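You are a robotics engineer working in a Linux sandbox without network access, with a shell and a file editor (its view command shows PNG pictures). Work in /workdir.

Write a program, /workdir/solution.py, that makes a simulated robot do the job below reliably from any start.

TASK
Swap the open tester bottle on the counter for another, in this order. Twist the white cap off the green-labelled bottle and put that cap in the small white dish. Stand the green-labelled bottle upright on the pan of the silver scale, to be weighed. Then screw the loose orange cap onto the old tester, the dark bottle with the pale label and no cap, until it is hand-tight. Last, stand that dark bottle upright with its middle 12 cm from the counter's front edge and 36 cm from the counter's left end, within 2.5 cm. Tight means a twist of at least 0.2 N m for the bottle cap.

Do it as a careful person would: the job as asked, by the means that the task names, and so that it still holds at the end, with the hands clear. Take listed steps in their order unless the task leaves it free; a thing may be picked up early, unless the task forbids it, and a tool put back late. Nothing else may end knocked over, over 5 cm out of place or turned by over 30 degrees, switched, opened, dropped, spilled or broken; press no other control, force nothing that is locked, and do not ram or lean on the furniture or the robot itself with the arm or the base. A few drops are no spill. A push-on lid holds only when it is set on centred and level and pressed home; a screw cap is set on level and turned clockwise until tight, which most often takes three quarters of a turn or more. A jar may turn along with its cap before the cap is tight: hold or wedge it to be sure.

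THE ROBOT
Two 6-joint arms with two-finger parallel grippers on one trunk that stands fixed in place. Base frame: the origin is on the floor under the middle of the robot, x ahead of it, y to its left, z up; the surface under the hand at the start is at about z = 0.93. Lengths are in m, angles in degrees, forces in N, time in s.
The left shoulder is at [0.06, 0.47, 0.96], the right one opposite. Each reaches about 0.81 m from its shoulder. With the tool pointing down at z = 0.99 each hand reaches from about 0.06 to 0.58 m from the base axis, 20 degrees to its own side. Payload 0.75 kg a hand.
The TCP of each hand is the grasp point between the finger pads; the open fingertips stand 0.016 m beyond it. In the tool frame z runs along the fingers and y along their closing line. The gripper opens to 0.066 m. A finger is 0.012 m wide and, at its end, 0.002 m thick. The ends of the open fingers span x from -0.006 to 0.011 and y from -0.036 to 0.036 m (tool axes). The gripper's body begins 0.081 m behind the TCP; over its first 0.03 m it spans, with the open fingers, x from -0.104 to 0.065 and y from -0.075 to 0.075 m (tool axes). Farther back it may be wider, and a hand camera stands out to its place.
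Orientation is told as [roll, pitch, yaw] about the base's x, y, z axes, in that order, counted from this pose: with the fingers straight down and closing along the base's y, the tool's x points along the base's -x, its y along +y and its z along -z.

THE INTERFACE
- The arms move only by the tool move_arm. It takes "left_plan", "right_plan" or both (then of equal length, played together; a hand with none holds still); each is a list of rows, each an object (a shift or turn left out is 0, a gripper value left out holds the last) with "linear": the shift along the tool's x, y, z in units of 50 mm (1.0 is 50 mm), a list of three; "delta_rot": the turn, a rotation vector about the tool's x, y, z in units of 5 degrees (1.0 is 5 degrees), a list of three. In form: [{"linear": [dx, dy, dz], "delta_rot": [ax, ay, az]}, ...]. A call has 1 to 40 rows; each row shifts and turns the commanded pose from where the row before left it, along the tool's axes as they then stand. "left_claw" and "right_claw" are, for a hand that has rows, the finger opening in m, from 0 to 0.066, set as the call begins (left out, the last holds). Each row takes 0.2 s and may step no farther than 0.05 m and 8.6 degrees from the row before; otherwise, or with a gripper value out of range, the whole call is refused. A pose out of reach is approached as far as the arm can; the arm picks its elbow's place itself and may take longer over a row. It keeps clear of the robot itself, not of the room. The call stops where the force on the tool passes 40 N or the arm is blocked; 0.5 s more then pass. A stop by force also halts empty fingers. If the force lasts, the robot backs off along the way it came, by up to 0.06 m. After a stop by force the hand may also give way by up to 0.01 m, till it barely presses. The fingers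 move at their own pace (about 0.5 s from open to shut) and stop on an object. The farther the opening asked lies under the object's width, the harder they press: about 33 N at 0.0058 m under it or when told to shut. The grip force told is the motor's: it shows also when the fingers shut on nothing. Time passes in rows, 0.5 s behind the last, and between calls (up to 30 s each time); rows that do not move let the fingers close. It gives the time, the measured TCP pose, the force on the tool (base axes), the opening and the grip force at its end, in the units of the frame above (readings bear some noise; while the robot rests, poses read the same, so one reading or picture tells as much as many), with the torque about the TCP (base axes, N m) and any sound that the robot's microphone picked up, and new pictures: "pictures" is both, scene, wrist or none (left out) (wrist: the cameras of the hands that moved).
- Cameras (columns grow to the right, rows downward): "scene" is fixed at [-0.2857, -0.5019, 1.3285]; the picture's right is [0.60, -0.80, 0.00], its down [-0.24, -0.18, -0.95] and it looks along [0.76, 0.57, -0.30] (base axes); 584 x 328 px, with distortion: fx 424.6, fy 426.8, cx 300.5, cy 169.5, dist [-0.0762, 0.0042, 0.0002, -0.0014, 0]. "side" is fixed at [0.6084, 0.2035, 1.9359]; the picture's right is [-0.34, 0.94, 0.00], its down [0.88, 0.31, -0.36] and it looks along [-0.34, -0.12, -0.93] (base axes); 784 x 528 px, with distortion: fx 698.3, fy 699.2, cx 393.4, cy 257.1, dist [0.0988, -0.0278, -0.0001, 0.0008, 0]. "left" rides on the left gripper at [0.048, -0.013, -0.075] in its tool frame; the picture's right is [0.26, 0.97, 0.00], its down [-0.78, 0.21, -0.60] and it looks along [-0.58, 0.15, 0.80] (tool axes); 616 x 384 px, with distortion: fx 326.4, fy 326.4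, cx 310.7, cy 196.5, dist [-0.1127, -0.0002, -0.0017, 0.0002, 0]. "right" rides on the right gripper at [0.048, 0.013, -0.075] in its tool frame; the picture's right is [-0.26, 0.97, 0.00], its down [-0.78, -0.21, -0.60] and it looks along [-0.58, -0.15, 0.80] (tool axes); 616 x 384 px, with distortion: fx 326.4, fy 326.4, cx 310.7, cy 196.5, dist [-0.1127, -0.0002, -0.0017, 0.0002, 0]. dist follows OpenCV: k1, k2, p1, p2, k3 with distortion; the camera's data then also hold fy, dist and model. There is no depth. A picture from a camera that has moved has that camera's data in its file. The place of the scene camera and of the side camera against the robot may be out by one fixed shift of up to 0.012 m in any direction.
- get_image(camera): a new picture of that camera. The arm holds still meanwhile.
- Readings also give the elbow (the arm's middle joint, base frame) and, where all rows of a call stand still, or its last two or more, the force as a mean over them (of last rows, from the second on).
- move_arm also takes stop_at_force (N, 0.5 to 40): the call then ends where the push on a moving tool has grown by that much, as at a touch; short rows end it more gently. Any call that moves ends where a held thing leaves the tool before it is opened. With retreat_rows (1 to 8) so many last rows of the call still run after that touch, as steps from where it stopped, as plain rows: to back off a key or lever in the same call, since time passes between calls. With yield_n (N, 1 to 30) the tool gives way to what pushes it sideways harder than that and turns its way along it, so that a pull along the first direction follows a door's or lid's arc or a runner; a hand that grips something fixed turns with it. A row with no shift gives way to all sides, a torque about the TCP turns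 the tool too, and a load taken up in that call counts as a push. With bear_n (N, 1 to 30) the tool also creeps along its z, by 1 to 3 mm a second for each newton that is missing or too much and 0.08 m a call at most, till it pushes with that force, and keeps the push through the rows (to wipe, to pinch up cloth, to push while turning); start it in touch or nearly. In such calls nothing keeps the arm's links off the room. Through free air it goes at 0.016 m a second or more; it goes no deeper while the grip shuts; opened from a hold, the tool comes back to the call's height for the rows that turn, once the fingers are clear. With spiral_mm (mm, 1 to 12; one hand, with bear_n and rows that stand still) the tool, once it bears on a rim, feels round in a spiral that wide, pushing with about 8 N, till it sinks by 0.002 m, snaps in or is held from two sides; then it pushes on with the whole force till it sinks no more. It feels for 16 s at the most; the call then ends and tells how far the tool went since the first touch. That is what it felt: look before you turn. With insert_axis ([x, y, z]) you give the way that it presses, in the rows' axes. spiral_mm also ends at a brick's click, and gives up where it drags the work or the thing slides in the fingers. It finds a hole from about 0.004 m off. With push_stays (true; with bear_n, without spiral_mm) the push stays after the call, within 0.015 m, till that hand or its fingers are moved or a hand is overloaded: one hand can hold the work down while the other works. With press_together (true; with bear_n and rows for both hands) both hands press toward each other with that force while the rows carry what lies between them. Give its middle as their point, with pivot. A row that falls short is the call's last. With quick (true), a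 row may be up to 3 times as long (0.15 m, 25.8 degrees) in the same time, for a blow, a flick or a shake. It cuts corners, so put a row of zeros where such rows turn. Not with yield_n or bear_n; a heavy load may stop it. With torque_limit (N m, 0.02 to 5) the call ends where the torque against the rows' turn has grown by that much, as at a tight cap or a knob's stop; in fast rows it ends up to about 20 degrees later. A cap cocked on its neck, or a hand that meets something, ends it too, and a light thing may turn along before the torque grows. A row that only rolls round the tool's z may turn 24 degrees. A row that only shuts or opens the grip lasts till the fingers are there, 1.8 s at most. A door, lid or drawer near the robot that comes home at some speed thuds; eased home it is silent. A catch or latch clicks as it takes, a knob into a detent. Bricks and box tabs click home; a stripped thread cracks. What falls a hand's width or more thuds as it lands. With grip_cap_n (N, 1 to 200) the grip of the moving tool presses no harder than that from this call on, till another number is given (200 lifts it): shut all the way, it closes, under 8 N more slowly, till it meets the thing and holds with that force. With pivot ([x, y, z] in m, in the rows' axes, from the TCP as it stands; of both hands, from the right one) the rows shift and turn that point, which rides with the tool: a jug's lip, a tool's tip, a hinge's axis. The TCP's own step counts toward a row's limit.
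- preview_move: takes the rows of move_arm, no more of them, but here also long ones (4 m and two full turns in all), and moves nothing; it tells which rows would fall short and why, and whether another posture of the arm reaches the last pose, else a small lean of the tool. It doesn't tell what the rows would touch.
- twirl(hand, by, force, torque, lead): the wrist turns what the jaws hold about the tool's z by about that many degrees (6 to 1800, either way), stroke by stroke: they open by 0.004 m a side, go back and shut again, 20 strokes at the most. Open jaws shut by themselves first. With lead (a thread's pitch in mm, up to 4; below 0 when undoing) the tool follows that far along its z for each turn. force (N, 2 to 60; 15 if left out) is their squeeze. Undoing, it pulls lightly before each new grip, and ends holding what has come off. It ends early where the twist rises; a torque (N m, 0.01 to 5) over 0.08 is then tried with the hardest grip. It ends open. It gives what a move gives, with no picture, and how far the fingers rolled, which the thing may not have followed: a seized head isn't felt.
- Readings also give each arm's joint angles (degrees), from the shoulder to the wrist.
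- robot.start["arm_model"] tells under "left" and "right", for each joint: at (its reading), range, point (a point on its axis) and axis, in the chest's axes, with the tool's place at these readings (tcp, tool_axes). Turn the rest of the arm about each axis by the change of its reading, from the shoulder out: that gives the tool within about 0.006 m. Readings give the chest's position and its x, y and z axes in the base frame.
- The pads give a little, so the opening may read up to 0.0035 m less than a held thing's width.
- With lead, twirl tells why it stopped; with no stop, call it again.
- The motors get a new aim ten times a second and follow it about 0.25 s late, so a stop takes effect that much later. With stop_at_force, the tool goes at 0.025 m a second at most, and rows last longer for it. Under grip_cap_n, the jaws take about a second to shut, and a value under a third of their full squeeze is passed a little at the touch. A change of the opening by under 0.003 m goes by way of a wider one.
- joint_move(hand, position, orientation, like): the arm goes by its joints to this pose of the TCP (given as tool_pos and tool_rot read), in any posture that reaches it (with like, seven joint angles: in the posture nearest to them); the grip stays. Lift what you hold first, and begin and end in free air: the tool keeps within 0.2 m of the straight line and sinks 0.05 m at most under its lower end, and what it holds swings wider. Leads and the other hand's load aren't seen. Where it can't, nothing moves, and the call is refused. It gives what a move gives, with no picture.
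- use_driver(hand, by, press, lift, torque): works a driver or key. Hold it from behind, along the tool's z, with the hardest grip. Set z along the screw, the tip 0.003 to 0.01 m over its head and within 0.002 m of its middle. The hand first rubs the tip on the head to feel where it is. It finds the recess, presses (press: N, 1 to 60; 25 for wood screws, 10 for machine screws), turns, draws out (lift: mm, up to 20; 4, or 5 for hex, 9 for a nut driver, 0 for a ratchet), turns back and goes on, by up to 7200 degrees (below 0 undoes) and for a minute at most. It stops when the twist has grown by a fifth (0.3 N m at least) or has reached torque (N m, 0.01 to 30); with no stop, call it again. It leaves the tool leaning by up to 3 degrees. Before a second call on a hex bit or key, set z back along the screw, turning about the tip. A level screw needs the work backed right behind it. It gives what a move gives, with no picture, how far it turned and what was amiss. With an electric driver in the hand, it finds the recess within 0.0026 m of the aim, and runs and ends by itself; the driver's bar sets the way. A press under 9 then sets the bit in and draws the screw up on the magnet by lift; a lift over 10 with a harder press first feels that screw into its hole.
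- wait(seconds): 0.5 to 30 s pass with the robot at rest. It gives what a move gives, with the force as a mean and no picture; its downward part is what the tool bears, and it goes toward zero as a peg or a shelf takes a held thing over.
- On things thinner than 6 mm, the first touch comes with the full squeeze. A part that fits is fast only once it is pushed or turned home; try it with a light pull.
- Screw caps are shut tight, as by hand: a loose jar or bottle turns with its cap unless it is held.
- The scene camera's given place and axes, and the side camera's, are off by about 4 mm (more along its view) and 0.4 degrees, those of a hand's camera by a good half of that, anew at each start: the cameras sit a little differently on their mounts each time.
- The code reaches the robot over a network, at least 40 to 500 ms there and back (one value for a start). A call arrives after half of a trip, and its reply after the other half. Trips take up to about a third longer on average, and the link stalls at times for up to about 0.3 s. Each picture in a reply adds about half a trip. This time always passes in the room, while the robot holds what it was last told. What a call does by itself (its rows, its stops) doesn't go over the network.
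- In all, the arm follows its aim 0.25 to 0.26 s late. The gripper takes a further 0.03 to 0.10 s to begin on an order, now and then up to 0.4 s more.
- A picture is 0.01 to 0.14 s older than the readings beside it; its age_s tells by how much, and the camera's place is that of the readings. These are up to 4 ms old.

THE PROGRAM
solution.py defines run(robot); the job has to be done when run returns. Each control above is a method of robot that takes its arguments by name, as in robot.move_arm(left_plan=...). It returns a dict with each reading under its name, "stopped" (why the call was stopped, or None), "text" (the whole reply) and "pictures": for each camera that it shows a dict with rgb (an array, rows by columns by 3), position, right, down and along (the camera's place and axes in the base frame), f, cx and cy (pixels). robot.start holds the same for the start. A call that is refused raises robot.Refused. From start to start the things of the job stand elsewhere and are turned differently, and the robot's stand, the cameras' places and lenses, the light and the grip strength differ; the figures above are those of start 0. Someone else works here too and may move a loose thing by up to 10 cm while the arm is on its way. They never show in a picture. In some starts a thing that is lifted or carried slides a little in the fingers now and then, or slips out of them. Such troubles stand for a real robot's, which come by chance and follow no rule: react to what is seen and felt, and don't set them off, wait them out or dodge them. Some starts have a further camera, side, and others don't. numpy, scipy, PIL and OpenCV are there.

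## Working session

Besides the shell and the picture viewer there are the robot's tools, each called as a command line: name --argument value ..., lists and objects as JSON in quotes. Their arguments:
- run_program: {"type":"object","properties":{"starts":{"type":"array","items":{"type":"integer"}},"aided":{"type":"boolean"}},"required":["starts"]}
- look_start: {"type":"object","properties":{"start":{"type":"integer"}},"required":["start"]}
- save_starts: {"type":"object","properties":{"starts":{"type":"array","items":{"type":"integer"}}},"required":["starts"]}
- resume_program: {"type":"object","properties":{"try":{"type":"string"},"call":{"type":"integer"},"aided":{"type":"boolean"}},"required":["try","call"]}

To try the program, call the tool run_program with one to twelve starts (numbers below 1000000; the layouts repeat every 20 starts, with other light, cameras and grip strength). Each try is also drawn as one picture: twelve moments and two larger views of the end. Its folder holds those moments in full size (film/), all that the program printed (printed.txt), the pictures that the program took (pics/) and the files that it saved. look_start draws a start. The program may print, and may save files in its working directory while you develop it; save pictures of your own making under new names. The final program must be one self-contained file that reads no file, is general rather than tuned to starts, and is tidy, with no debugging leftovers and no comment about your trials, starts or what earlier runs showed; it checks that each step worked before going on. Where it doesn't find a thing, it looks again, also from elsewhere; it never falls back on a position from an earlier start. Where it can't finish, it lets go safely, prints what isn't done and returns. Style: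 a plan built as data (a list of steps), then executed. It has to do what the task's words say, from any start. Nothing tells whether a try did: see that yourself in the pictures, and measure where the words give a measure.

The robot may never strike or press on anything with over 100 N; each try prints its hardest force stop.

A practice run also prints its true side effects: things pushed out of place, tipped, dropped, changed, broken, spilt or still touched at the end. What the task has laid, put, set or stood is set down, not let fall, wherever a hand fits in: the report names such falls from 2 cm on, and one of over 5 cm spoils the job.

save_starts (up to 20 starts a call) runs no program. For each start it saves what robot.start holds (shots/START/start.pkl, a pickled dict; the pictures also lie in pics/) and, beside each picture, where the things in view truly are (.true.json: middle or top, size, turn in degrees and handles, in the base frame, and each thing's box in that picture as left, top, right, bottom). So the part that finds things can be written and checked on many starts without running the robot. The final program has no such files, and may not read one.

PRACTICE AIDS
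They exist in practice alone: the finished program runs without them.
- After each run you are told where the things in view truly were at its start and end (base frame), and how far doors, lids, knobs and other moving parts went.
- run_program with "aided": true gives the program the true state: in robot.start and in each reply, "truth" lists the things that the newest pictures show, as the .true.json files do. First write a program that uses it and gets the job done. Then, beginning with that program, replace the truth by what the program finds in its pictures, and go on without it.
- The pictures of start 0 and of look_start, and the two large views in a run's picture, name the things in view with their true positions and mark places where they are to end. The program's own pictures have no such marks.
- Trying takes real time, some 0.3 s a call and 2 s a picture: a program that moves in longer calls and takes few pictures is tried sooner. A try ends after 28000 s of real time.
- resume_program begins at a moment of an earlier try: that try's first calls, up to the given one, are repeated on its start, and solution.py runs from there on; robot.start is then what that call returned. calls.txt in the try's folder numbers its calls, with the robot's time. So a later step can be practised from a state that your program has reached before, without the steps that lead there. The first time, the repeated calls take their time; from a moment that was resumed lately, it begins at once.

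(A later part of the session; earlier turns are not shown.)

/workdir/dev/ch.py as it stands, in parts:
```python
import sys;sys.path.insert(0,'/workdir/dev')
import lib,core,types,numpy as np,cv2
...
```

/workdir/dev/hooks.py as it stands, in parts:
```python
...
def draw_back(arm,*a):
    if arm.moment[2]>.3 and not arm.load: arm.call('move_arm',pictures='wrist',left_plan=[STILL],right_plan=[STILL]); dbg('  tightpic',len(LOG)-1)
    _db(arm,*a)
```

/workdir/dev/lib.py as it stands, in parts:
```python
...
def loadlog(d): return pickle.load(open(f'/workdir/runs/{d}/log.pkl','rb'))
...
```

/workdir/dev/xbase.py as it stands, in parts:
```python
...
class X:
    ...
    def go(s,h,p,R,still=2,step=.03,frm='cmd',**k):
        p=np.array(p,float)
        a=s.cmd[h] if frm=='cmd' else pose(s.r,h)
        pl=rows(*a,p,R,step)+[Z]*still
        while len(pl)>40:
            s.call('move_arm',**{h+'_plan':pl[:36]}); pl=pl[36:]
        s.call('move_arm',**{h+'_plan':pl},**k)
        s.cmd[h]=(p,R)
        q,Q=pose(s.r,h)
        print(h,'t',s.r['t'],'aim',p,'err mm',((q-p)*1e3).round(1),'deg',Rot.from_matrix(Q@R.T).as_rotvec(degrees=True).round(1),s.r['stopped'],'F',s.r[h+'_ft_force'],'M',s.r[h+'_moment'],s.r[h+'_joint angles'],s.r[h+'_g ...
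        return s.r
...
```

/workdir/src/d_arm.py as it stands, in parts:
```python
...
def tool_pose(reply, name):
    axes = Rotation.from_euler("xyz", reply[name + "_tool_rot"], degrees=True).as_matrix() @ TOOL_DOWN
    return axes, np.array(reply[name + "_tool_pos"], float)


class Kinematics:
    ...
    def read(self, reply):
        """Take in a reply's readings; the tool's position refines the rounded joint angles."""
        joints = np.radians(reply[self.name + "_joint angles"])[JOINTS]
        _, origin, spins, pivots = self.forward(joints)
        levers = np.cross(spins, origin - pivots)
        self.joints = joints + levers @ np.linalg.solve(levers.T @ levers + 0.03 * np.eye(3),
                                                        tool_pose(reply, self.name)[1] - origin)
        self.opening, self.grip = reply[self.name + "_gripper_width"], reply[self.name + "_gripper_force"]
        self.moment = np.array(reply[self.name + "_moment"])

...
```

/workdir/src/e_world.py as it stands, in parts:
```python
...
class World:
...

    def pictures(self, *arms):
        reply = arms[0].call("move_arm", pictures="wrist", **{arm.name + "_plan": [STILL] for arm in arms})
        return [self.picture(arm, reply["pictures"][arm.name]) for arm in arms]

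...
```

run_program --starts '[2,3,4,5,6,8,9,10,11,12]' --aided true

```text
start 2: the program ran to its end; ended at 584 s after 261 calls; force stops 0; side effects: none; picture: runs/012_start2/film.png
truly, at the start (base frame, m): spirulina bottle middle [0.5, -0.11, 0.974], turned -90.0 degrees; bottle cap middle [0.5, -0.11, 1.013], turned -90.0 degrees; sample dish middle [0.557, -0.359, 0.947], turned 116.0 degrees; scale pan top [0.548, 0.07, 0.948], turned -90.0 degrees; lutein bottle middle [0.596, -0.142, 0.979], turned 124.0 degrees; stocking counter top [0.66, -0.552, 0.93], turned -90.0 degrees; bottle cap middle [0.595, -0.5, 1.036], turned -30.0 degrees; bottle cap middle [0.62, -0.26, 0.936], turned -90.0 degrees; scale tare button middle [0.444, 0.015, 0.949], slid to -0.0 (shut 0.0, open 0.002); collagen bottle middle [0.595, -0.5, 0.987], turned -30.0 degrees
truly, at the end (base frame, m): spirulina bottle middle [0.55, 0.068, 0.992], turned -50.0 degrees; bottle cap middle [0.552, -0.361, 0.946], turned 165.0 degrees; sample dish middle [0.552, -0.36, 0.947], turned 114.0 degrees; scale pan top [0.548, 0.07, 0.948], turned -90.0 degrees; lutein bottle middle [0.397, -0.152, 0.979], turned 154.0 degrees; stocking counter top [0.66, -0.552, 0.93], turned -90.0 degrees; bottle cap middle [0.397, -0.152, 1.025], turned -117.0 degrees; bottle cap middle [0.595, -0.5, 1.036], turned -30.0 degrees; collagen bottle middle [0.595, -0.5, 0.987], turned -30.0 degrees; scale tare button middle [0.444, 0.015, 0.949], slid to -0.0 (shut 0.0, open 0.002); scale middle [0.53, 0.07, 0.939], turned -90.0 degrees; bottle cap middle [0.61, -0.63, 1.016], turned -15.0 degrees; bottle cap middle [0.72, -0.38, 1.008], turned -80.0 degrees; calcium bottle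 middle [0.61, -0.63, 0.976], turned -15.0 degrees; bottle cap middle [0.69, -0.54, 1.008], turned 40.0 degrees
truly, parts that move: scale tare button slides from 0 (shut) to 2 (open) mm: -0 at the start, -0 to -0 on the way, -0 at the end; printer power switch turns from -12 (shut) to 12 (open) degrees: 12 at the start, 12 to 12 on the way, 12 at the end; print button slides from 0 (shut) to 3 (open) mm: -0 at the start, -0 to -0 on the way, -0 at the end; cards drawer slides from 0 (shut) to 400 (open) mm: 0 at the start, 0 to 0 on the way, 0 at the end; spray bottle trigger turns from 0 (shut) to 20 (open) degrees: -0 at the start, -0 to -0 on the way, -0 at the end
Done.
calls 262 pics 47 cpu 24

start 3: the program ran to its end; ended at 399 s after 224 calls; force stops 0; side effects: none; picture: runs/012_start3/film.png
truly, at the start (base frame, m): spirulina bottle middle [0.45, -0.16, 0.974], turned -90.0 degrees; bottle cap middle [0.45, -0.16, 1.013], turned -90.0 degrees; sample dish middle [0.32, -0.306, 0.947], turned 12.0 degrees; scale pan top [0.498, 0.02, 0.948], turned -90.0 degrees; lutein bottle middle [0.559, -0.19, 0.979], turned 11.0 degrees; stocking counter top [0.61, -0.602, 0.93], turned -90.0 degrees; scale tare button middle [0.394, -0.035, 0.949], slid to -0.0 (shut 0.0, open 0.002); bottle cap middle [0.57, -0.31, 0.936], turned -90.0 degrees; bottle cap middle [0.545, -0.55, 1.036], turned -30.0 degrees; collagen bottle middle [0.545, -0.55, 0.987], turned -30.0 degrees; bottle cap middle [0.675, -0.28, 1.008], turned 66.0 degrees; bottle cap middle [0.67, -0.43, 1.008], turned -80.0 degrees; sample bottle middle [0.675, -0.28, 0.971], turned 66.0 degrees; scale middle [0.48, 0.02, 0.939], turned -90.0 degrees
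truly, at the end (base frame, m): spirulina bottle middle [0.498, 0.018, 0.992], turned -49.0 degrees; bottle cap middle [0.32, -0.305, 0.946], turned -176.0 degrees; sample dish middle [0.32, -0.306, 0.947], turned 12.0 degrees; scale pan top [0.498, 0.02, 0.948], turned -90.0 degrees; lutein bottle middle [0.35, -0.2, 0.979], turned 40.0 degrees; stocking counter top [0.61, -0.602, 0.93], turned -90.0 degrees; bottle cap middle [0.35, -0.2, 1.025], turned 154.0 degrees; bottle cap middle [0.545, -0.55, 1.036], turned -30.0 degrees; collagen bottle middle [0.545, -0.55, 0.987], turned -30.0 degrees; scale tare button middle [0.394, -0.035, 0.949], slid to -0.0 (shut 0.0, open 0.002); bottle cap middle [0.67, -0.43, 1.008], turned -80.0 degrees; bottle cap middle [0.675, -0.28, 1.008], turned 66.0 degrees; sample bottle middle [0.67, -0.43, 0.971], turned -80.0 degrees; sample bottle middle [0.675, -0.28, 0.971], turned 66.0 degrees; scale middle [0.48, 0.02, 0.939], turned -90.0 degrees; bottle cap middle [0.56, -0.68, 1.016], turned -15.0 degrees
truly, parts that move: scale tare button slides from 0 (shut) to 2 (open) mm: -0 at the start, -0 to -0 on the way, -0 at the end; printer power switch turns from -12 (shut) to 12 (open) degrees: 12 at the start, 12 to 12 on the way, 12 at the end; print button slides from 0 (shut) to 3 (open) mm: -0 at the start, -0 to -0 on the way, -0 at the end; cards drawer slides from 0 (shut) to 400 (open) mm: 0 at the start, 0 to 0 on the way, 0 at the end; spray bottle trigger turns from 0 (shut) to 20 (open) degrees: -0 at the start, -0 to -0 on the way, -0 at the end
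Done.
calls 225 pics 47 cpu 23

start 4: the program ran to its end; ended at 401 s after 213 calls; force stops 0; side effects: none; picture: runs/012_start4/film.png
truly, at the start (base frame, m): spirulina bottle middle [0.45, -0.06, 0.974], turned -90.0 degrees; bottle cap middle [0.45, -0.06, 1.013], turned -90.0 degrees; sample dish middle [0.455, -0.277, 0.947], turned 2.0 degrees; scale pan top [0.498, 0.12, 0.948], turned -90.0 degrees; lutein bottle middle [0.541, -0.097, 0.979], turned 114.0 degrees; bottle cap middle [0.545, -0.45, 1.036], turned -30.0 degrees; bottle cap middle [0.57, -0.21, 0.936], turned -90.0 degrees; scale tare button middle [0.394, 0.065, 0.949], slid to -0.0 (shut 0.0, open 0.002); collagen bottle middle [0.545, -0.45, 0.987], turned -30.0 degrees; bottle cap middle [0.675, -0.18, 1.008], turned 66.0 degrees; bottle cap middle [0.67, -0.33, 1.008], turned -80.0 degrees; sample bottle middle [0.675, -0.18, 0.971], turned 66.0 degrees
truly, at the end (base frame, m): spirulina bottle middle [0.501, 0.119, 0.992], turned -57.0 degrees; bottle cap middle [0.452, -0.278, 0.946], turned 131.0 degrees; sample dish middle [0.453, -0.278, 0.947], turned 1.0 degrees; scale pan top [0.498, 0.12, 0.948], turned -90.0 degrees; lutein bottle middle [0.349, -0.101, 0.979], turned 139.0 degrees; stocking counter top [0.61, -0.502, 0.93], turned -90.0 degrees; bottle cap middle [0.545, -0.45, 1.036], turned -30.0 degrees; bottle cap middle [0.349, -0.101, 1.025], turned 145.0 degrees; collagen bottle middle [0.545, -0.45, 0.987], turned -30.0 degrees; bottle cap middle [0.56, -0.58, 1.016], turned -15.0 degrees; scale middle [0.48, 0.12, 0.939], turned -90.0 degrees; scale tare button middle [0.394, 0.065, 0.949], slid to -0.0 (shut 0.0, open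 0.002); calcium bottle middle [0.56, -0.58, 0.976], turned -15.0 degrees; bottle cap middle [0.64, -0.49, 1.008], turned 40.0 degrees; bottle cap middle [0.67, -0.33, 1.008], turned -80.0 degrees; vitamin bottle middle [0.64, -0.49, 0.971], turned 40.0 degrees
truly, parts that move: scale tare button slides from 0 (shut) to 2 (open) mm: -0 at the start, -0 to -0 on the way, -0 at the end; printer power switch turns from -12 (shut) to 12 (open) degrees: 12 at the start, 12 to 12 on the way, 12 at the end; print button slides from 0 (shut) to 3 (open) mm: -0 at the start, -0 to -0 on the way, -0 at the end; cards drawer slides from 0 (shut) to 400 (open) mm: 0 at the start, 0 to 0 on the way, 0 at the end; spray bottle trigger turns from 0 (shut) to 20 (open) degrees: -0 at the start, -0 to -0 on the way, -0 at the end; printer lid turns from 0 (shut) to 105 (open) degrees: -0 at the start, -0 to -0 on the way, -0 at the end
Done.
calls 214 pics 47 cpu 23

start 5: the program ran to its end; ended at 369 s after 157 calls; force stops 1, the hardest at 40 N; side effects: spirulina shelf/cap on the floor; sample dish was pushed out of place; picture: runs/012_start5/film.png
truly, at the start (base frame, m): spirulina bottle middle [0.45, -0.11, 0.974], turned -90.0 degrees; bottle cap middle [0.45, -0.11, 1.013], turned -90.0 degrees; sample dish middle [0.397, -0.266, 0.947], turned -6.0 degrees; scale pan top [0.498, 0.07, 0.948], turned -90.0 degrees; lutein bottle middle [0.542, -0.151, 0.979], turned -19.0 degrees; stocking counter top [0.61, -0.552, 0.93], turned -90.0 degrees; scale tare button middle [0.394, 0.015, 0.949], slid to -0.0 (shut 0.0, open 0.002); bottle cap middle [0.57, -0.26, 0.936], turned -90.0 degrees; scale middle [0.48, 0.07, 0.939], turned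 -90.0 degrees; bottle cap middle [0.545, -0.5, 1.036], turned -30.0 degrees; bottle cap middle [0.675, -0.23, 1.008], turned 66.0 degrees; collagen bottle middle [0.545, -0.5, 0.987], turned -30.0 degrees; sample bottle middle [0.675, -0.23, 0.971], turned 66.0 degrees; bottle cap middle [0.67, -0.38, 1.008], turned -80.0 degrees
truly, at the end (base frame, m): spirulina bottle middle [0.328, -0.088, 0.974], turned -63.0 degrees; bottle cap middle [-0.589, -0.628, 0.021], turned 14.0 degrees; sample dish middle [0.283, -0.152, 0.947], turned -39.0 degrees; scale pan top [0.498, 0.07, 0.948], turned -90.0 degrees; lutein bottle middle [0.542, -0.151, 0.979], turned -19.0 degrees; stocking counter top [0.61, -0.552, 0.93], turned -90.0 degrees; bottle cap middle [0.545, -0.5, 1.036], turned -30.0 degrees; collagen bottle middle [0.545, -0.5, 0.987], turned -30.0 degrees; bottle cap middle [0.57, -0.26, 0.936], turned -90.0 degrees; bottle cap middle [0.67, -0.38, 1.008], turned -80.0 degrees; bottle cap middle [0.56, -0.63, 1.016], turned -15.0 degrees; scale middle [0.48, 0.07, 0.939], turned -90.0 degrees; bottle cap middle [0.64, -0.54, 1.008], turned 40.0 degrees; scale tare button middle [0.394, 0.015, 0.949], slid to -0.0 (shut 0.0, open 0.002); sample bottle middle [0.67, -0.38, 0.971], turned -80.0 degrees; calcium bottle middle [0.56, -0.63, 0.976], turned -15.0 degrees
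truly, parts that move: scale tare button slides from 0 (shut) to 2 (open) mm: -0 at the start, -0 to -0 on the way, -0 at the end; printer power switch turns from -12 (shut) to 12 (open) degrees: 12 at the start, 12 to 12 on the way, 12 at the end; print button slides from 0 (shut) to 3 (open) mm: -0 at the start, -0 to -0 on the way, -0 at the end; cards drawer slides from 0 (shut) to 400 (open) mm: 0 at the start, 0 to 0 on the way, 0 at the end; spray bottle trigger turns from 0 (shut) to 20 (open) degrees: -0 at the start, -0 to -0 on the way, -0 at the end
Trouble with 'put the white cap in the dish': the white cap is not where it was.
Trouble with 'put the white cap in the dish': the white cap is not where it was.
Trouble with 'put the white cap in the dish': the white cap is not where it was.
Trouble with 'put the white cap in the dish': the right hand was stopped on its way.
Not done: put the white cap in the dish; stand the green-labelled bottle on the pan; bring the dark bottle between the hands; bring the orange cap within reach; hold the dark bottle; set the orange cap on the dark bottle; screw the orange cap tight; stand the dark bottle in its place; take the hands clear.
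calls 158 pics 44 cpu 25

start 6: the program ran to its end; ended at 481 s after 225 calls; force stops 0; side effects: none; picture: runs/012_start6/film.png
truly, at the start (base frame, m): spirulina bottle middle [0.5, -0.11, 0.974], turned -90.0 degrees; bottle cap middle [0.5, -0.11, 1.013], turned -90.0 degrees; sample dish middle [0.556, -0.363, 0.947], turned 79.0 degrees; scale pan top [0.548, 0.07, 0.948], turned -90.0 degrees; lutein bottle middle [0.615, -0.146, 0.979], turned -105.0 degrees; stocking counter top [0.66, -0.551, 0.93], turned -90.0 degrees; scale tare button middle [0.444, 0.015, 0.949], slid to -0.0 (shut 0.0, open 0.002); bottle cap middle [0.62, -0.26, 0.936], turned -90.0 degrees; scale middle [0.53, 0.07, 0.939], turned -90.0 degrees; bottle cap middle [0.595, -0.5, 1.036], turned -30.0 degrees
truly, at the end (base frame, m): spirulina bottle middle [0.551, 0.071, 0.992], turned -50.0 degrees; bottle cap middle [0.555, -0.366, 0.946], turned -163.0 degrees; sample dish middle [0.555, -0.363, 0.947], turned 79.0 degrees; scale pan top [0.548, 0.07, 0.948], turned -90.0 degrees; lutein bottle middle [0.399, -0.151, 0.979], turned -80.0 degrees; stocking counter top [0.66, -0.551, 0.93], turned -90.0 degrees; bottle cap middle [0.399, -0.151, 1.025], turned 149.0 degrees; bottle cap middle [0.595, -0.5, 1.036], turned -30.0 degrees; collagen bottle middle [0.595, -0.5, 0.987], turned -30.0 degrees; scale tare button middle [0.444, 0.015, 0.949], slid to -0.0 (shut 0.0, open 0.002); scale middle [0.53, 0.07, 0.939], turned -90.0 degrees; bottle cap middle [0.61, -0.63, 1.016], turned -15.0 degrees; bottle cap middle [0.72, -0.38, 1.008], turned -80.0 degrees
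truly, parts that move: scale tare button slides from 0 (shut) to 2 (open) mm: -0 at the start, -0 to -0 on the way, -0 at the end; printer power switch turns from -12 (shut) to 12 (open) degrees: 12 at the start, 12 to 12 on the way, 12 at the end; print button slides from 0 (shut) to 3 (open) mm: -0 at the start, -0 to -0 on the way, -0 at the end; cards drawer slides from 0 (shut) to 400 (open) mm: 0 at the start, 0 to 0 on the way, 0 at the end; spray bottle trigger turns from 0 (shut) to 20 (open) degrees: -0 at the start, -0 to -0 on the way, -0 at the end
Done.
calls 226 pics 47 cpu 24

start 8: the program ran to its end; ended at 488 s after 236 calls; force stops 0; side effects: none; picture: runs/012_start8/film.png
truly, at the start (base frame, m): spirulina bottle middle [0.45, -0.16, 0.974], turned -90.0 degrees; bottle cap middle [0.45, -0.16, 1.013], turned -90.0 degrees; sample dish middle [0.409, -0.31, 0.947], turned 177.0 degrees; scale pan top [0.498, 0.02, 0.948], turned -90.0 degrees; lutein bottle middle [0.545, -0.181, 0.979], turned 84.0 degrees; stocking counter top [0.61, -0.602, 0.93], turned -90.0 degrees; scale tare button middle [0.394, -0.035, 0.949], slid to -0.0 (shut 0.0, open 0.002); bottle cap middle [0.57, -0.31, 0.936], turned -90.0 degrees; scale middle [0.48, 0.02, 0.939], turned -90.0 degrees; bottle cap middle [0.675, -0.28, 1.008], turned 66.0 degrees; bottle cap middle [0.545, -0.55, 1.036], turned -30.0 degrees
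truly, at the end (base frame, m): spirulina bottle middle [0.499, 0.022, 0.992], turned -48.0 degrees; bottle cap middle [0.41, -0.309, 0.946], turned 150.0 degrees; sample dish middle [0.409, -0.31, 0.947], turned 177.0 degrees; scale pan top [0.498, 0.02, 0.948], turned -90.0 degrees; lutein bottle middle [0.351, -0.2, 0.979], turned 114.0 degrees; bottle cap middle [0.351, -0.2, 1.025], turned 154.0 degrees; bottle cap middle [0.545, -0.55, 1.036], turned -30.0 degrees; collagen bottle middle [0.545, -0.55, 0.987], turned -30.0 degrees; scale tare button middle [0.394, -0.035, 0.949], slid to -0.0 (shut 0.0, open 0.002); bottle cap middle [0.67, -0.43, 1.008], turned -80.0 degrees; bottle cap middle [0.675, -0.28, 1.008], turned 66.0 degrees; sample bottle middle [0.67, -0.43, 0.971], turned -80.0 degrees; sample bottle middle [0.675, -0.28, 0.971], turned 66.0 degrees; bottle cap middle [0.56, -0.68, 1.016], turned -15.0 degrees; bottle cap middle [0.64, -0.59, 1.008], turned 40.0 degrees; scale middle [0.48, 0.02, 0.939], turned -90.0 degrees
truly, parts that move: scale tare button slides from 0 (shut) to 2 (open) mm: -0 at the start, -0 to -0 on the way, -0 at the end; printer power switch turns from -12 (shut) to 12 (open) degrees: 12 at the start, 12 to 12 on the way, 12 at the end; print button slides from 0 (shut) to 3 (open) mm: -0 at the start, -0 to -0 on the way, -0 at the end; cards drawer slides from 0 (shut) to 400 (open) mm: 0 at the start, 0 to 0 on the way, 0 at the end; spray bottle trigger turns from 0 (shut) to 20 (open) degrees: -0 at the start, -0 to -0 on the way, -0 at the end
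Trouble with 'hold the dark bottle': the dark bottle is not where it was.
Done.
calls 237 pics 48 cpu 24

start 9: the program ran to its end; ended at 448 s after 217 calls; force stops 0; side effects: none; picture: runs/012_start9/film.png
truly, at the start (base frame, m): spirulina bottle middle [0.5, -0.11, 0.974], turned -90.0 degrees; bottle cap middle [0.5, -0.11, 1.013], turned -90.0 degrees; sample dish middle [0.482, -0.323, 0.947], turned 52.0 degrees; scale pan top [0.548, 0.07, 0.948], turned -90.0 degrees; lutein bottle middle [0.592, -0.145, 0.979], turned -141.0 degrees; scale tare button middle [0.444, 0.015, 0.949], slid to -0.0 (shut 0.0, open 0.002); bottle cap middle [0.62, -0.26, 0.936], turned -90.0 degrees; bottle cap middle [0.595, -0.5, 1.036], turned -30.0 degrees; scale middle [0.53, 0.07, 0.939], turned -90.0 degrees
truly, at the end (base frame, m): spirulina bottle middle [0.551, 0.069, 0.992], turned -50.0 degrees; bottle cap middle [0.483, -0.322, 0.946], turned 143.0 degrees; sample dish middle [0.482, -0.323, 0.947], turned 52.0 degrees; scale pan top [0.548, 0.07, 0.948], turned -90.0 degrees; lutein bottle middle [0.399, -0.152, 0.979], turned -116.0 degrees; bottle cap middle [0.399, -0.152, 1.025], turned 146.0 degrees; bottle cap middle [0.595, -0.5, 1.036], turned -30.0 degrees; collagen bottle middle [0.595, -0.5, 0.987], turned -30.0 degrees; scale tare button middle [0.444, 0.015, 0.949], slid to -0.0 (shut 0.0, open 0.002); scale middle [0.53, 0.07, 0.939], turned -90.0 degrees; bottle cap middle [0.61, -0.63, 1.016], turned -15.0 degrees; bottle cap middle [0.72, -0.38, 1.008], turned -80.0 degrees
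truly, parts that move: scale tare button slides from 0 (shut) to 2 (open) mm: -0 at the start, -0 to -0 on the way, -0 at the end; printer power switch turns from -12 (shut) to 12 (open) degrees: 12 at the start, 12 to 12 on the way, 12 at the end; print button slides from 0 (shut) to 3 (open) mm: -0 at the start, -0 to -0 on the way, -0 at the end; cards drawer slides from 0 (shut) to 400 (open) mm: 0 at the start, 0 to 0 on the way, 0 at the end; spray bottle trigger turns from 0 (shut) to 20 (open) degrees: -0 at the start, -0 to -0 on the way, -0 at the end; printer lid turns from 0 (shut) to 105 (open) degrees: -0 at the start, -0 to -0 on the way, -0 at the end
Done.
calls 218 pics 47 cpu 24

start 10: the program ran to its end; ended at 395 s after 217 calls; force stops 0; side effects: none; picture: runs/012_start10/film.png
truly, at the start (base frame, m): spirulina bottle middle [0.5, -0.11, 0.974], turned -90.0 degrees; bottle cap middle [0.5, -0.11, 1.013], turned -90.0 degrees; sample dish middle [0.425, -0.279, 0.947], turned 137.0 degrees; scale pan top [0.548, 0.07, 0.948], turned -90.0 degrees; lutein bottle middle [0.61, -0.15, 0.979], turned -90.0 degrees; stocking counter top [0.66, -0.552, 0.93], turned -90.0 degrees; scale tare button middle [0.444, 0.015, 0.949], slid to -0.0 (shut 0.0, open 0.002); bottle cap middle [0.62, -0.26, 0.936], turned -90.0 degrees; scale middle [0.53, 0.07, 0.939], turned -90.0 degrees; bottle cap middle [0.595, -0.5, 1.036], turned -30.0 degrees
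truly, at the end (base frame, m): spirulina bottle middle [0.548, 0.07, 0.992], turned -50.0 degrees; bottle cap middle [0.425, -0.281, 0.946], turned 152.0 degrees; sample dish middle [0.424, -0.281, 0.947], turned 136.0 degrees; scale pan top [0.548, 0.07, 0.948], turned -90.0 degrees; lutein bottle middle [0.396, -0.152, 0.979], turned -65.0 degrees; stocking counter top [0.66, -0.552, 0.93], turned -90.0 degrees; bottle cap middle [0.396, -0.152, 1.025], turned 151.0 degrees; bottle cap middle [0.595, -0.5, 1.036], turned -30.0 degrees; collagen bottle middle [0.595, -0.5, 0.987], turned -30.0 degrees; scale tare button middle [0.444, 0.015, 0.949], slid to -0.0 (shut 0.0, open 0.002); scale middle [0.53, 0.07, 0.939], turned -90.0 degrees; bottle cap middle [0.61, -0.63, 1.016], turned -15.0 degrees
truly, parts that move: scale tare button slides from 0 (shut) to 2 (open) mm: -0 at the start, -0 to -0 on the way, -0 at the end; printer power switch turns from -12 (shut) to 12 (open) degrees: 12 at the start, 12 to 12 on the way, 12 at the end; print button slides from 0 (shut) to 3 (open) mm: -0 at the start, -0 to -0 on the way, -0 at the end; cards drawer slides from 0 (shut) to 400 (open) mm: 0 at the start, 0 to 0 on the way, 0 at the end; spray bottle trigger turns from 0 (shut) to 20 (open) degrees: -0 at the start, -0 to -0 on the way, -0 at the end
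Done.
calls 218 pics 47 cpu 24

start 11: the program ran to its end; ended at 415 s after 221 calls; force stops 0; side effects: none; picture: runs/012_start11/film.png
truly, at the start (base frame, m): spirulina bottle middle [0.45, -0.16, 0.974], turned -90.0 degrees; bottle cap middle [0.45, -0.16, 1.013], turned -90.0 degrees; sample dish middle [0.508, -0.41, 0.947], turned 1.0 degrees; scale pan top [0.498, 0.02, 0.948], turned -90.0 degrees; lutein bottle middle [0.571, -0.198, 0.979], turned 162.0 degrees; stocking counter top [0.61, -0.602, 0.93], turned -90.0 degrees; scale tare button middle [0.394, -0.035, 0.949], slid to -0.0 (shut 0.0, open 0.002); bottle cap middle [0.57, -0.31, 0.936], turned -90.0 degrees; scale middle [0.48, 0.02, 0.939], turned -90.0 degrees; bottle cap middle [0.675, -0.28, 1.008], turned 66.0 degrees; bottle cap middle [0.545, -0.55, 1.036], turned -30.0 degrees
truly, at the end (base frame, m): spirulina bottle middle [0.5, 0.021, 0.992], turned -49.0 degrees; bottle cap middle [0.492, -0.407, 0.946], turned 154.0 degrees; sample dish middle [0.501, -0.411, 0.947], turned -1.0 degrees; scale pan top [0.498, 0.02, 0.948], turned -90.0 degrees; lutein bottle middle [0.35, -0.201, 0.979], turned -167.0 degrees; stocking counter top [0.61, -0.602, 0.93], turned -90.0 degrees; bottle cap middle [0.35, -0.201, 1.025], turned 153.0 degrees; bottle cap middle [0.545, -0.55, 1.036], turned -30.0 degrees; collagen bottle middle [0.545, -0.55, 0.987], turned -30.0 degrees; scale tare button middle [0.394, -0.035, 0.949], slid to -0.0 (shut 0.0, open 0.002); bottle cap middle [0.67, -0.43, 1.008], turned -80.0 degrees; bottle cap middle [0.675, -0.28, 1.008], turned 66.0 degrees; sample bottle middle [0.67, -0.43, 0.971], turned -80.0 degrees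; sample bottle middle [0.675, -0.28, 0.971], turned 66.0 degrees; bottle cap middle [0.56, -0.68, 1.016], turned -15.0 degrees; bottle cap middle [0.64, -0.59, 1.008], turned 40.0 degrees
truly, parts that move: scale tare button slides from 0 (shut) to 2 (open) mm: -0 at the start, -0 to -0 on the way, -0 at the end; printer power switch turns from -12 (shut) to 12 (open) degrees: 12 at the start, 12 to 12 on the way, 12 at the end; print button slides from 0 (shut) to 3 (open) mm: -0 at the start, -0 to -0 on the way, -0 at the end; cards drawer slides from 0 (shut) to 400 (open) mm: 0 at the start, 0 to 0 on the way, 0 at the end; spray bottle trigger turns from 0 (shut) to 20 (open) degrees: -0 at the start, -0 to -0 on the way, -0 at the end
Done.
calls 222 pics 47 cpu 24

start 12: the program ran to its end; ended at 521 s after 241 calls; force stops 0; side effects: none; picture: runs/012_start12/film.png
truly, at the start (base frame, m): spirulina bottle middle [0.45, -0.11, 0.974], turned -90.0 degrees; bottle cap middle [0.45, -0.11, 1.013], turned -90.0 degrees; sample dish middle [0.432, -0.268, 0.947], turned 120.0 degrees; scale pan top [0.498, 0.07, 0.948], turned -90.0 degrees; lutein bottle middle [0.576, -0.131, 0.979], turned 166.0 degrees; scale tare button middle [0.394, 0.015, 0.949], slid to -0.0 (shut 0.0, open 0.002); bottle cap middle [0.57, -0.26, 0.936], turned -90.0 degrees; bottle cap middle [0.545, -0.5, 1.036], turned -30.0 degrees; scale middle [0.48, 0.07, 0.939], turned -90.0 degrees; bottle cap middle [0.675, -0.23, 1.008], turned 66.0 degrees; collagen bottle middle [0.545, -0.5, 0.987], turned -30.0 degrees
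truly, at the end (base frame, m): spirulina bottle middle [0.499, 0.07, 0.992], turned -58.0 degrees; bottle cap middle [0.433, -0.268, 0.946], turned 149.0 degrees; sample dish middle [0.432, -0.268, 0.947], turned 120.0 degrees; scale pan top [0.498, 0.07, 0.948], turned -90.0 degrees; lutein bottle middle [0.351, -0.152, 0.979], turned -166.0 degrees; bottle cap middle [0.351, -0.152, 1.025], turned 149.0 degrees; bottle cap middle [0.545, -0.5, 1.036], turned -30.0 degrees; collagen bottle middle [0.545, -0.5, 0.987], turned -30.0 degrees; bottle cap middle [0.56, -0.63, 1.016], turned -15.0 degrees; scale middle [0.48, 0.07, 0.939], turned -90.0 degrees; bottle cap middle [0.67, -0.38, 1.008], turned -80.0 degrees; scale tare button middle [0.394, 0.015, 0.949], slid to -0.0 (shut 0.0, open 0.002); calcium bottle middle [0.56, -0.63, 0.976], turned -15.0 degrees; sample bottle middle [0.67, -0.38, 0.971], turned -80.0 degrees; bottle cap middle [0.675, -0.23, 1.008], turned 66.0 degrees; sample bottle middle [0.675, -0.23, 0.971], turned 66.0 degrees
truly, parts that move: scale tare button slides from 0 (shut) to 2 (open) mm: -0 at the start, -0 to -0 on the way, -0 at the end; printer power switch turns from -12 (shut) to 12 (open) degrees: 12 at the start, 12 to 12 on the way, 12 at the end; print button slides from 0 (shut) to 3 (open) mm: -0 at the start, -0 to -0 on the way, -0 at the end; cards drawer slides from 0 (shut) to 400 (open) mm: 0 at the start, 0 to 0 on the way, 0 at the end; spray bottle trigger turns from 0 (shut) to 20 (open) degrees: -0 at the start, -0 to -0 on the way, -0 at the end; printer lid turns from 0 (shut) to 105 (open) degrees: -0 at the start, -0 to -0 on the way, -0 at the end
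Trouble with 'stand the green-labelled bottle on the pan': the green-labelled bottle slipped out of the fingers.
Trouble with 'stand the green-labelled bottle on the pan': the green-labelled bottle is not where it was.
Done.
calls 242 pics 52 cpu 25
```

```bash
cd /workdir; cat > dev/tr.py <<'E'
"""tr.py RUN from to arm: per call arm pose and truth of the small things"""
import sys;sys.path.insert(0,'/workdir/dev')
import lib,numpy as np
L=lib.loadlog(sys.argv[1].replace('s','_start')); last={}
for i in range(1,int(sys.argv[3])+1):
    if i>=len(L): break
    n,k,r=L[i]; ch=[]
    for t in r.get('truth',[]):
        if t['name'] in('spirulina bottle','lutein bottle','sample dish') or t['name']=='bottle cap' and t['size'][0]<.0415 and t['size'][0]>.04 and t['size'][2]<.0185:
            key=t['name'][:3]+(str(round(t['size'][2]*1e3)) if t['name'][0]=='b' else ''); v=(t['centre'],t['tilt'])
            if last.get(key)!=v: ch.append(f"{key}{t['centre']}t{t['tilt']}")
            last[key]=v
    if i<int(sys.argv[2]): continue
    a=k.get('hand') or ('left' if 'left_plan' in k else 'right')
    print(i,r['t'],a[0],len(k.get(a+'_plan',[])),np.round(r[a+'_tool_pos'],3),np.round(r[a+'_tool_rot']).astype(int),r[a+'_gripper_width'],r[a+'_gripper_force'],np.round(r[a+'_ft_force']).astype(int),'P' if r['pictures'] else '',r['stopped'] or '',*ch)
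E
sed -n '/twist the white/,$p' runs/012_start5/dbg.txt | cut -c1-200 | head -40; python3 dev/tr.py 012s5 76 112; grep -A12 "STEP.*stand the green" runs/012_start12/dbg.txt | cut -c1-250 | head -24
```

```text
STEP 49 twist the white cap off right
  look 50 r gre*^ -4,1,0
  look 52 r gre*^ -3,1,1
  tw 57 -0.06 -0.03 -0.08 -0.08 -0.08 -0.02
STEP 85 put the white cap in the dish right
  look 86 r gre^ -3,2,1 | whi*^ -3,1,-1 t1 | dis* -4,1,0 | dar* -3,0,0 | ora* -4,-1,0
  look 91 r gre^ -3,2,1 | whi -3,0,-67 t11 | dis -4,0,-67 t11 | dar* -3,0,0 | ora* -4,-1,0
STEP 92 see where a thing has got to right
  look 99 r gre* -3,3,0 | dis 128,82,-197 t13
  look 101 r dis 174,25,-198 t13
  look 103 r dis 100,148,-197 t13
  look 106 l gre* -4,0,0 | dis 85,94,-198 t14 | ora* -4,-1,0
  look 108 l dis 84,94,-198 t14 | dar* -3,0,0
  look 110 l gre* -3,-1,0 | dis 84,93,-198 t14 | dar* -3,-1,0 | ora* -4,-1,0
STEP 111 put the white cap in the dish right
  look 113 r whi -5,-1,-57 t10 | dis 33,-94,-57 t10
TROUBLE 114 the white cap is not where it was
STEP 115 see where a thing has got to right
  look 117 r dis 142,15,-197 t13
  look 119 r dis 207,-34,-199 t14 | ora* -4,-1,0
  look 121 r gre* -3,0,0 | dis 95,81,-194 t13
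  look 123 l gre* -3,-1,0 | dis 95,81,-196 t13 | dar* -2,-1,0 | ora* -3,-2,0
  look 125 l dis 94,81,-196 t13 | dar* -2,-1,0
  look 127 l gre* -3,-1,0 | dis 94,80,-196 t13 | dar* -2,-1,0 | ora* -3,-2,0
STEP 128 put the white cap in the dish right
  look 130 r whi -5,0,-59 t10 | dis 32,-94,-59 t10
TROUBLE 131 the white cap is not where it was
STEP 132 see where a thing has got to right
  look 134 r dis 143,14,-196 t13
  look 136 r dis 206,-33,-198 t14 | ora* -3,-2,0
  look 138 r gre* -3,-1,0 | dis 95,81,-195 t13
  look 140 l gre* -3,-1,0 | dis 94,80,-196 t13 | dar* -2,-2,0 | ora* -3,-2,0
STEP 141 put the white cap in the dish right
  look 143 r whi -4,-3,-59 t10 | dis 83,-82,-59 t10
TROUBLE 144 the white cap is not where it was
STEP 145 see where a thing has got to right
  look 147 r dis 186,38,-195 t13
  look 149 r dis 242,1,-197 t13
  look 151 r dis 142,88,-197 t13
STEP 152 put the white cap in the dish right
76 169.8 r 14 [ 0.293 -0.122  1.029] [   2   -1 -110] 0.0532 0.0 [10 17  5]  
77 171.1 r 2 [ 0.294 -0.121  1.028] [   2   -1 -110] 0.0532 0.0 [ -9 -15  -7]  
78 172.7 r 3 [ 0.293 -0.121  1.028] [   2   -1 -110] 0.0392 32.9 [-4 -6 -1]  
79 176.3 r 14 [ 0.293 -0.121  1.029] [ -1  -2 -20] 0.0391 32.9 [-11 -15   0]   spi[0.293, -0.123, 0.974]t0 bot18[0.293, -0.123, 1.017]t0
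80 177.9 r 3 [ 0.293 -0.121  1.029] [ -1  -2 -20] 0.0533 0.1 [-5 -7 -1]   bot18[0.293, -0.123, 1.018]t0
81 181.6 r 14 [ 0.294 -0.121  1.026] [   2   -1 -110] 0.0533 0.1 [ 0 -2  4]   spi[0.292, -0.124, 0.974]t0 bot18[0.292, -0.123, 1.018]t0
82 183.2 r 3 [ 0.293 -0.121  1.025] [   2   -1 -110] 0.0394 32.8 [-3 -5  2]   bot18[0.292, -0.123, 1.017]t0
83 186.8 r 14 [ 0.293 -0.121  1.026] [ -1  -2 -20] 0.0394 32.8 [-2 -3  4]   spi[0.293, -0.123, 0.974]t0 bot18[0.293, -0.123, 1.018]t1
84 188.6 r 5 [ 0.293 -0.121  1.036] [ -1  -2 -20] 0.0394 33.1 [ -9 -14  -8]   spi[0.292, -0.123, 0.974]t0 bot18[0.294, -0.123, 1.028]t1
85 192.6 r 15 [ 0.396 -0.266  1.057] [-2  0 28] 0.0394 32.9 [ 4  4 -2]   spi[0.292, -0.124, 0.974]t0 bot18[0.397, -0.265, 1.048]t1 bot16[0.67, -0.38, 1.008]t0
86 193.6 r 1 [ 0.396 -0.266  1.058] [-2  0 28] 0.0394 33.4 [ 5  4 -3] P  bot18[0.397, -0.265, 1.049]t1 bot16[0.675, -0.23, 1.008]t0 bot16[0.67, -0.38, 1.008]t0
87 196.9 r 11 [ 0.395 -0.267  0.965] [-2  0 29] 0.0394 33.0 [2 2 6]   bot18[0.395, -0.267, 0.956]t0 bot16[0.675, -0.23, 1.008]t0 bot16[0.67, -0.38, 1.008]t0
88 198.8 r 5 [ 0.395 -0.267  0.954] [-2  0 29] 0.0394 33.0 [ 5  3 20]   spi[0.291, -0.124, 0.974]t0 bot18[0.395, -0.267, 0.946]t0 bot16[0.675, -0.23, 1.008]t0 bot16[0.67, -0.38, 1.008]t0
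89 200.2 r 3 [ 0.396 -0.267  0.953] [-2  0 29] 0.0537 0.0 [ 2  0 13]   bot16[0.675, -0.23, 1.008]t0 bot16[0.67, -0.38, 1.008]t0
90 201.8 r 4 [ 0.394 -0.267  1.023] [-2  0 28] 0.0542 0.1 [  1   1 -10]   bot18[0.395, -0.266, 1.013]t12 sam[0.397, -0.265, 1.014]t12 bot16[0.675, -0.23, 1.008]t0 bot16[0.67, -0.38, 1.008]t0
91 202.8 r 1 [ 0.394 -0.267  1.024] [-2  0 28] 0.0542 0.1 [ 0  1 -9] P  bot18[0.395, -0.266, 1.013]t11 sam[0.397, -0.265, 1.014]t11 bot16[0.675, -0.23, 1.008]t0 bot16[0.67, -0.38, 1.008]t0
92 206.5 r 12 [ 0.298 -0.362  1.151] [  0 -23  21] 0.0552 0.0 [ 9  5 10]   bot18[0.303, -0.358, 1.141]t13 sam[0.305, -0.358, 1.143]t13 bot16[0.675, -0.23, 1.008]t0
93 208.1 l 3 [ 0.281 -0.12   0.988] [  7 -79 -77] 0.0658 0.0 [ 2 -3  1]   bot16[0.67, -0.38, 1.008]t0 bot16[0.675, -0.23, 1.008]t0
94 209.8 l 4 [ 0.257 -0.057  1.   ] [  8 -79 -77] 0.0658 0.1 [  6 -15  -4]   bot16[0.67, -0.38, 1.008]t0 bot16[0.64, -0.54, 1.008]t0
95 211.8 l 6 [ 0.258 -0.056  1.112] [  8 -79 -78] 0.0658 0.1 [  0  -1 -10]   bot18[0.303, -0.359, 1.141]t13 bot16[0.67, -0.38, 1.008]t0 bot16[0.64, -0.54, 1.008]t0
96 214.7 l 0 [0.304 0.355 1.172] [  1 -23 -27] 0.0658 0.0 [ 2 -1 -7]   bot16[0.67, -0.38, 1.008]t0 bot16[0.64, -0.54, 1.008]t0
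97 216.1 l 3 [0.301 0.358 1.15 ] [  1 -24 -27] 0.0658 0.1 [ 7 -5 10]   bot16[0.67, -0.38, 1.008]t0 bot16[0.64, -0.54, 1.008]t0
98 218.1 r 5 [ 0.26  -0.352  1.152] [  0 -23  28] 0.0552 0.1 [9 4 8]   bot18[0.264, -0.348, 1.142]t13 sam[0.265, -0.347, 1.144]t13 bot16[0.67, -0.38, 1.008]t0 bot16[0.64, -0.54, 1.008]t0
99 219.1 r 1 [ 0.26  -0.352  1.152] [  0 -23  28] 0.0552 0.0 [9 4 7] P  bot16[0.67, -0.38, 1.008]t0 bot16[0.64, -0.54, 1.008]t0
100 221.5 r 6 [ 0.216 -0.296  1.152] [  0 -23  45] 0.0552 0.0 [ -6  -5 -12]   bot18[0.218, -0.291, 1.142]t13 sam[0.219, -0.29, 1.144]t13
101 222.5 r 1 [ 0.216 -0.295  1.152] [  0 -24  45] 0.0552 0.1 [-6 -3 -9] P  bot18[0.218, -0.291, 1.143]t13 sam[0.219, -0.29, 1.145]t13
102 225.4 r 9 [ 0.285 -0.416  1.152] [  0 -24  11] 0.0552 0.0 [-8 -1 -8]   bot18[0.291, -0.413, 1.142]t13 sam[0.293, -0.412, 1.144]t13 bot16[0.67, -0.38, 1.008]t0
103 226.4 r 1 [ 0.286 -0.417  1.152] [  0 -24  11] 0.0552 0.0 [-7  0 -7] P  sam[0.293, -0.413, 1.144]t13 bot16[0.64, -0.54, 1.008]t0 bot16[0.67, -0.38, 1.008]t0
104 228.8 r 6 [ 0.301 -0.364  1.151] [  0 -24  21] 0.0552 0.0 [ -8  -5 -10]   bot18[0.306, -0.361, 1.142]t13 sam[0.308, -0.36, 1.143]t13 bot16[0.64, -0.54, 1.008]t0
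105 233.4 l 19 [ 0.28  -0.021  1.152] [  1 -25 -67] 0.0658 0.0 [ -9  22 -17]   bot18[0.307, -0.36, 1.143]t14 sam[0.308, -0.36, 1.144]t14 bot16[0.67, -0.38, 1.008]t0 bot16[0.64, -0.54, 1.008]t0
106 234.4 l 1 [ 0.28  -0.021  1.152] [  1 -25 -67] 0.0658 0.0 [ -8  20 -15] P  sam[0.308, -0.359, 1.145]t14 bot16[0.67, -0.38, 1.008]t0 bot16[0.64, -0.54, 1.008]t0
107 237.6 l 10 [0.414 0.065 1.15 ] [  1 -25 -50] 0.0658 0.1 [-16  18 -16]   sam[0.309, -0.359, 1.145]t14 bot16[0.67, -0.38, 1.008]t0
108 238.6 l 1 [0.414 0.065 1.15 ] [  1 -25 -50] 0.0658 0.2 [-15  16 -15] P 
109 243.0 l 16 [ 0.126 -0.063  1.151] [  1 -25 -84] 0.0658 0.0 [ -2  22 -16]   bot18[0.307, -0.359, 1.143]t14 bot16[0.64, -0.54, 1.008]t0 bot16[0.675, -0.23, 1.008]t0
110 244.0 l 1 [ 0.126 -0.063  1.151] [  1 -25 -84] 0.0658 0.1 [ -2  22 -14] P  bot16[0.67, -0.38, 1.008]t0 bot16[0.64, -0.54, 1.008]t0 bot16[0.675, -0.23, 1.008]t0
111 249.6 l 22 [0.299 0.358 1.15 ] [  1 -25 -27] 0.0658 0.1 [ 8 -5  7]   bot18[0.308, -0.359, 1.143]t14 bot16[0.67, -0.38, 1.008]t0 bot16[0.64, -0.54, 1.008]t0
112 254.3 r 18 [ 0.361 -0.174  1.013] [-1  1 87] 0.0552 0.1 [ 0 -1  2]   bot18[0.36, -0.174, 1.003]t10 sam[0.36, -0.172, 1.004]t10 bot16[0.675, -0.23, 1.008]t0 bot16[0.67, -0.38, 1.008]t0
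STEP 90 stand the green-labelled bottle on the pan right
   # 91 move_arm stopped in row 16 (left hand): the held thing left the tool; the commanded pose is now the measured one ['stopped in row 16 (left hand): the held thing left the tool; the commanded pose is now the measured one']
TROUBLE 93 the green-labelled bottle slipped out of the fingers
STEP 94 see where a thing has got to right
  look 98 r gre 33,44,0 | dis* 1,1,0 | dar* 2,1,0 | ora* 1,1,0
  look 100 r gre 33,44,0
STEP 101 stand the green-labelled bottle on the pan right
  look 103 l gre 14,56,0 | whi* 1,1,0 | dis* 1,1,0 | dar* 2,1,0 | ora* 1,1,0
TROUBLE 104 the green-labelled bottle is not where it was
STEP 105 stand the green-labelled bottle on the pan right
  look 106 l gre* 2,0,0 | whi* 1,1,0 | dis* 1,1,0 | dar* 2,1,0 | ora* 1,1,0
  look 109 l gre* 2,-1,0 | dis* 1,1,0 | ora* 1,1,0
  look 117 l gre*^ 0,2,1
  look 123 l gre* 1,2,0 | whi* 1,1,0 | dar* 3,0,0
STEP 124 bring the dark bottle between the hands right
  look 126 r gre* 1,2,0 | dar* 2,1,0
  look 128 r dar* 2,1,0
  look 133 r dar*^ 0,-1,2 t1
  look 138 r gre* 1,1,0 | dis* 1,0,0 | dar* 1,-1,0 | ora* 1,0,0
STEP 139 bring the orange cap within reach right
  look 140 r ora* 1,0,0
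  look 143 r ora* 1,1,0
```

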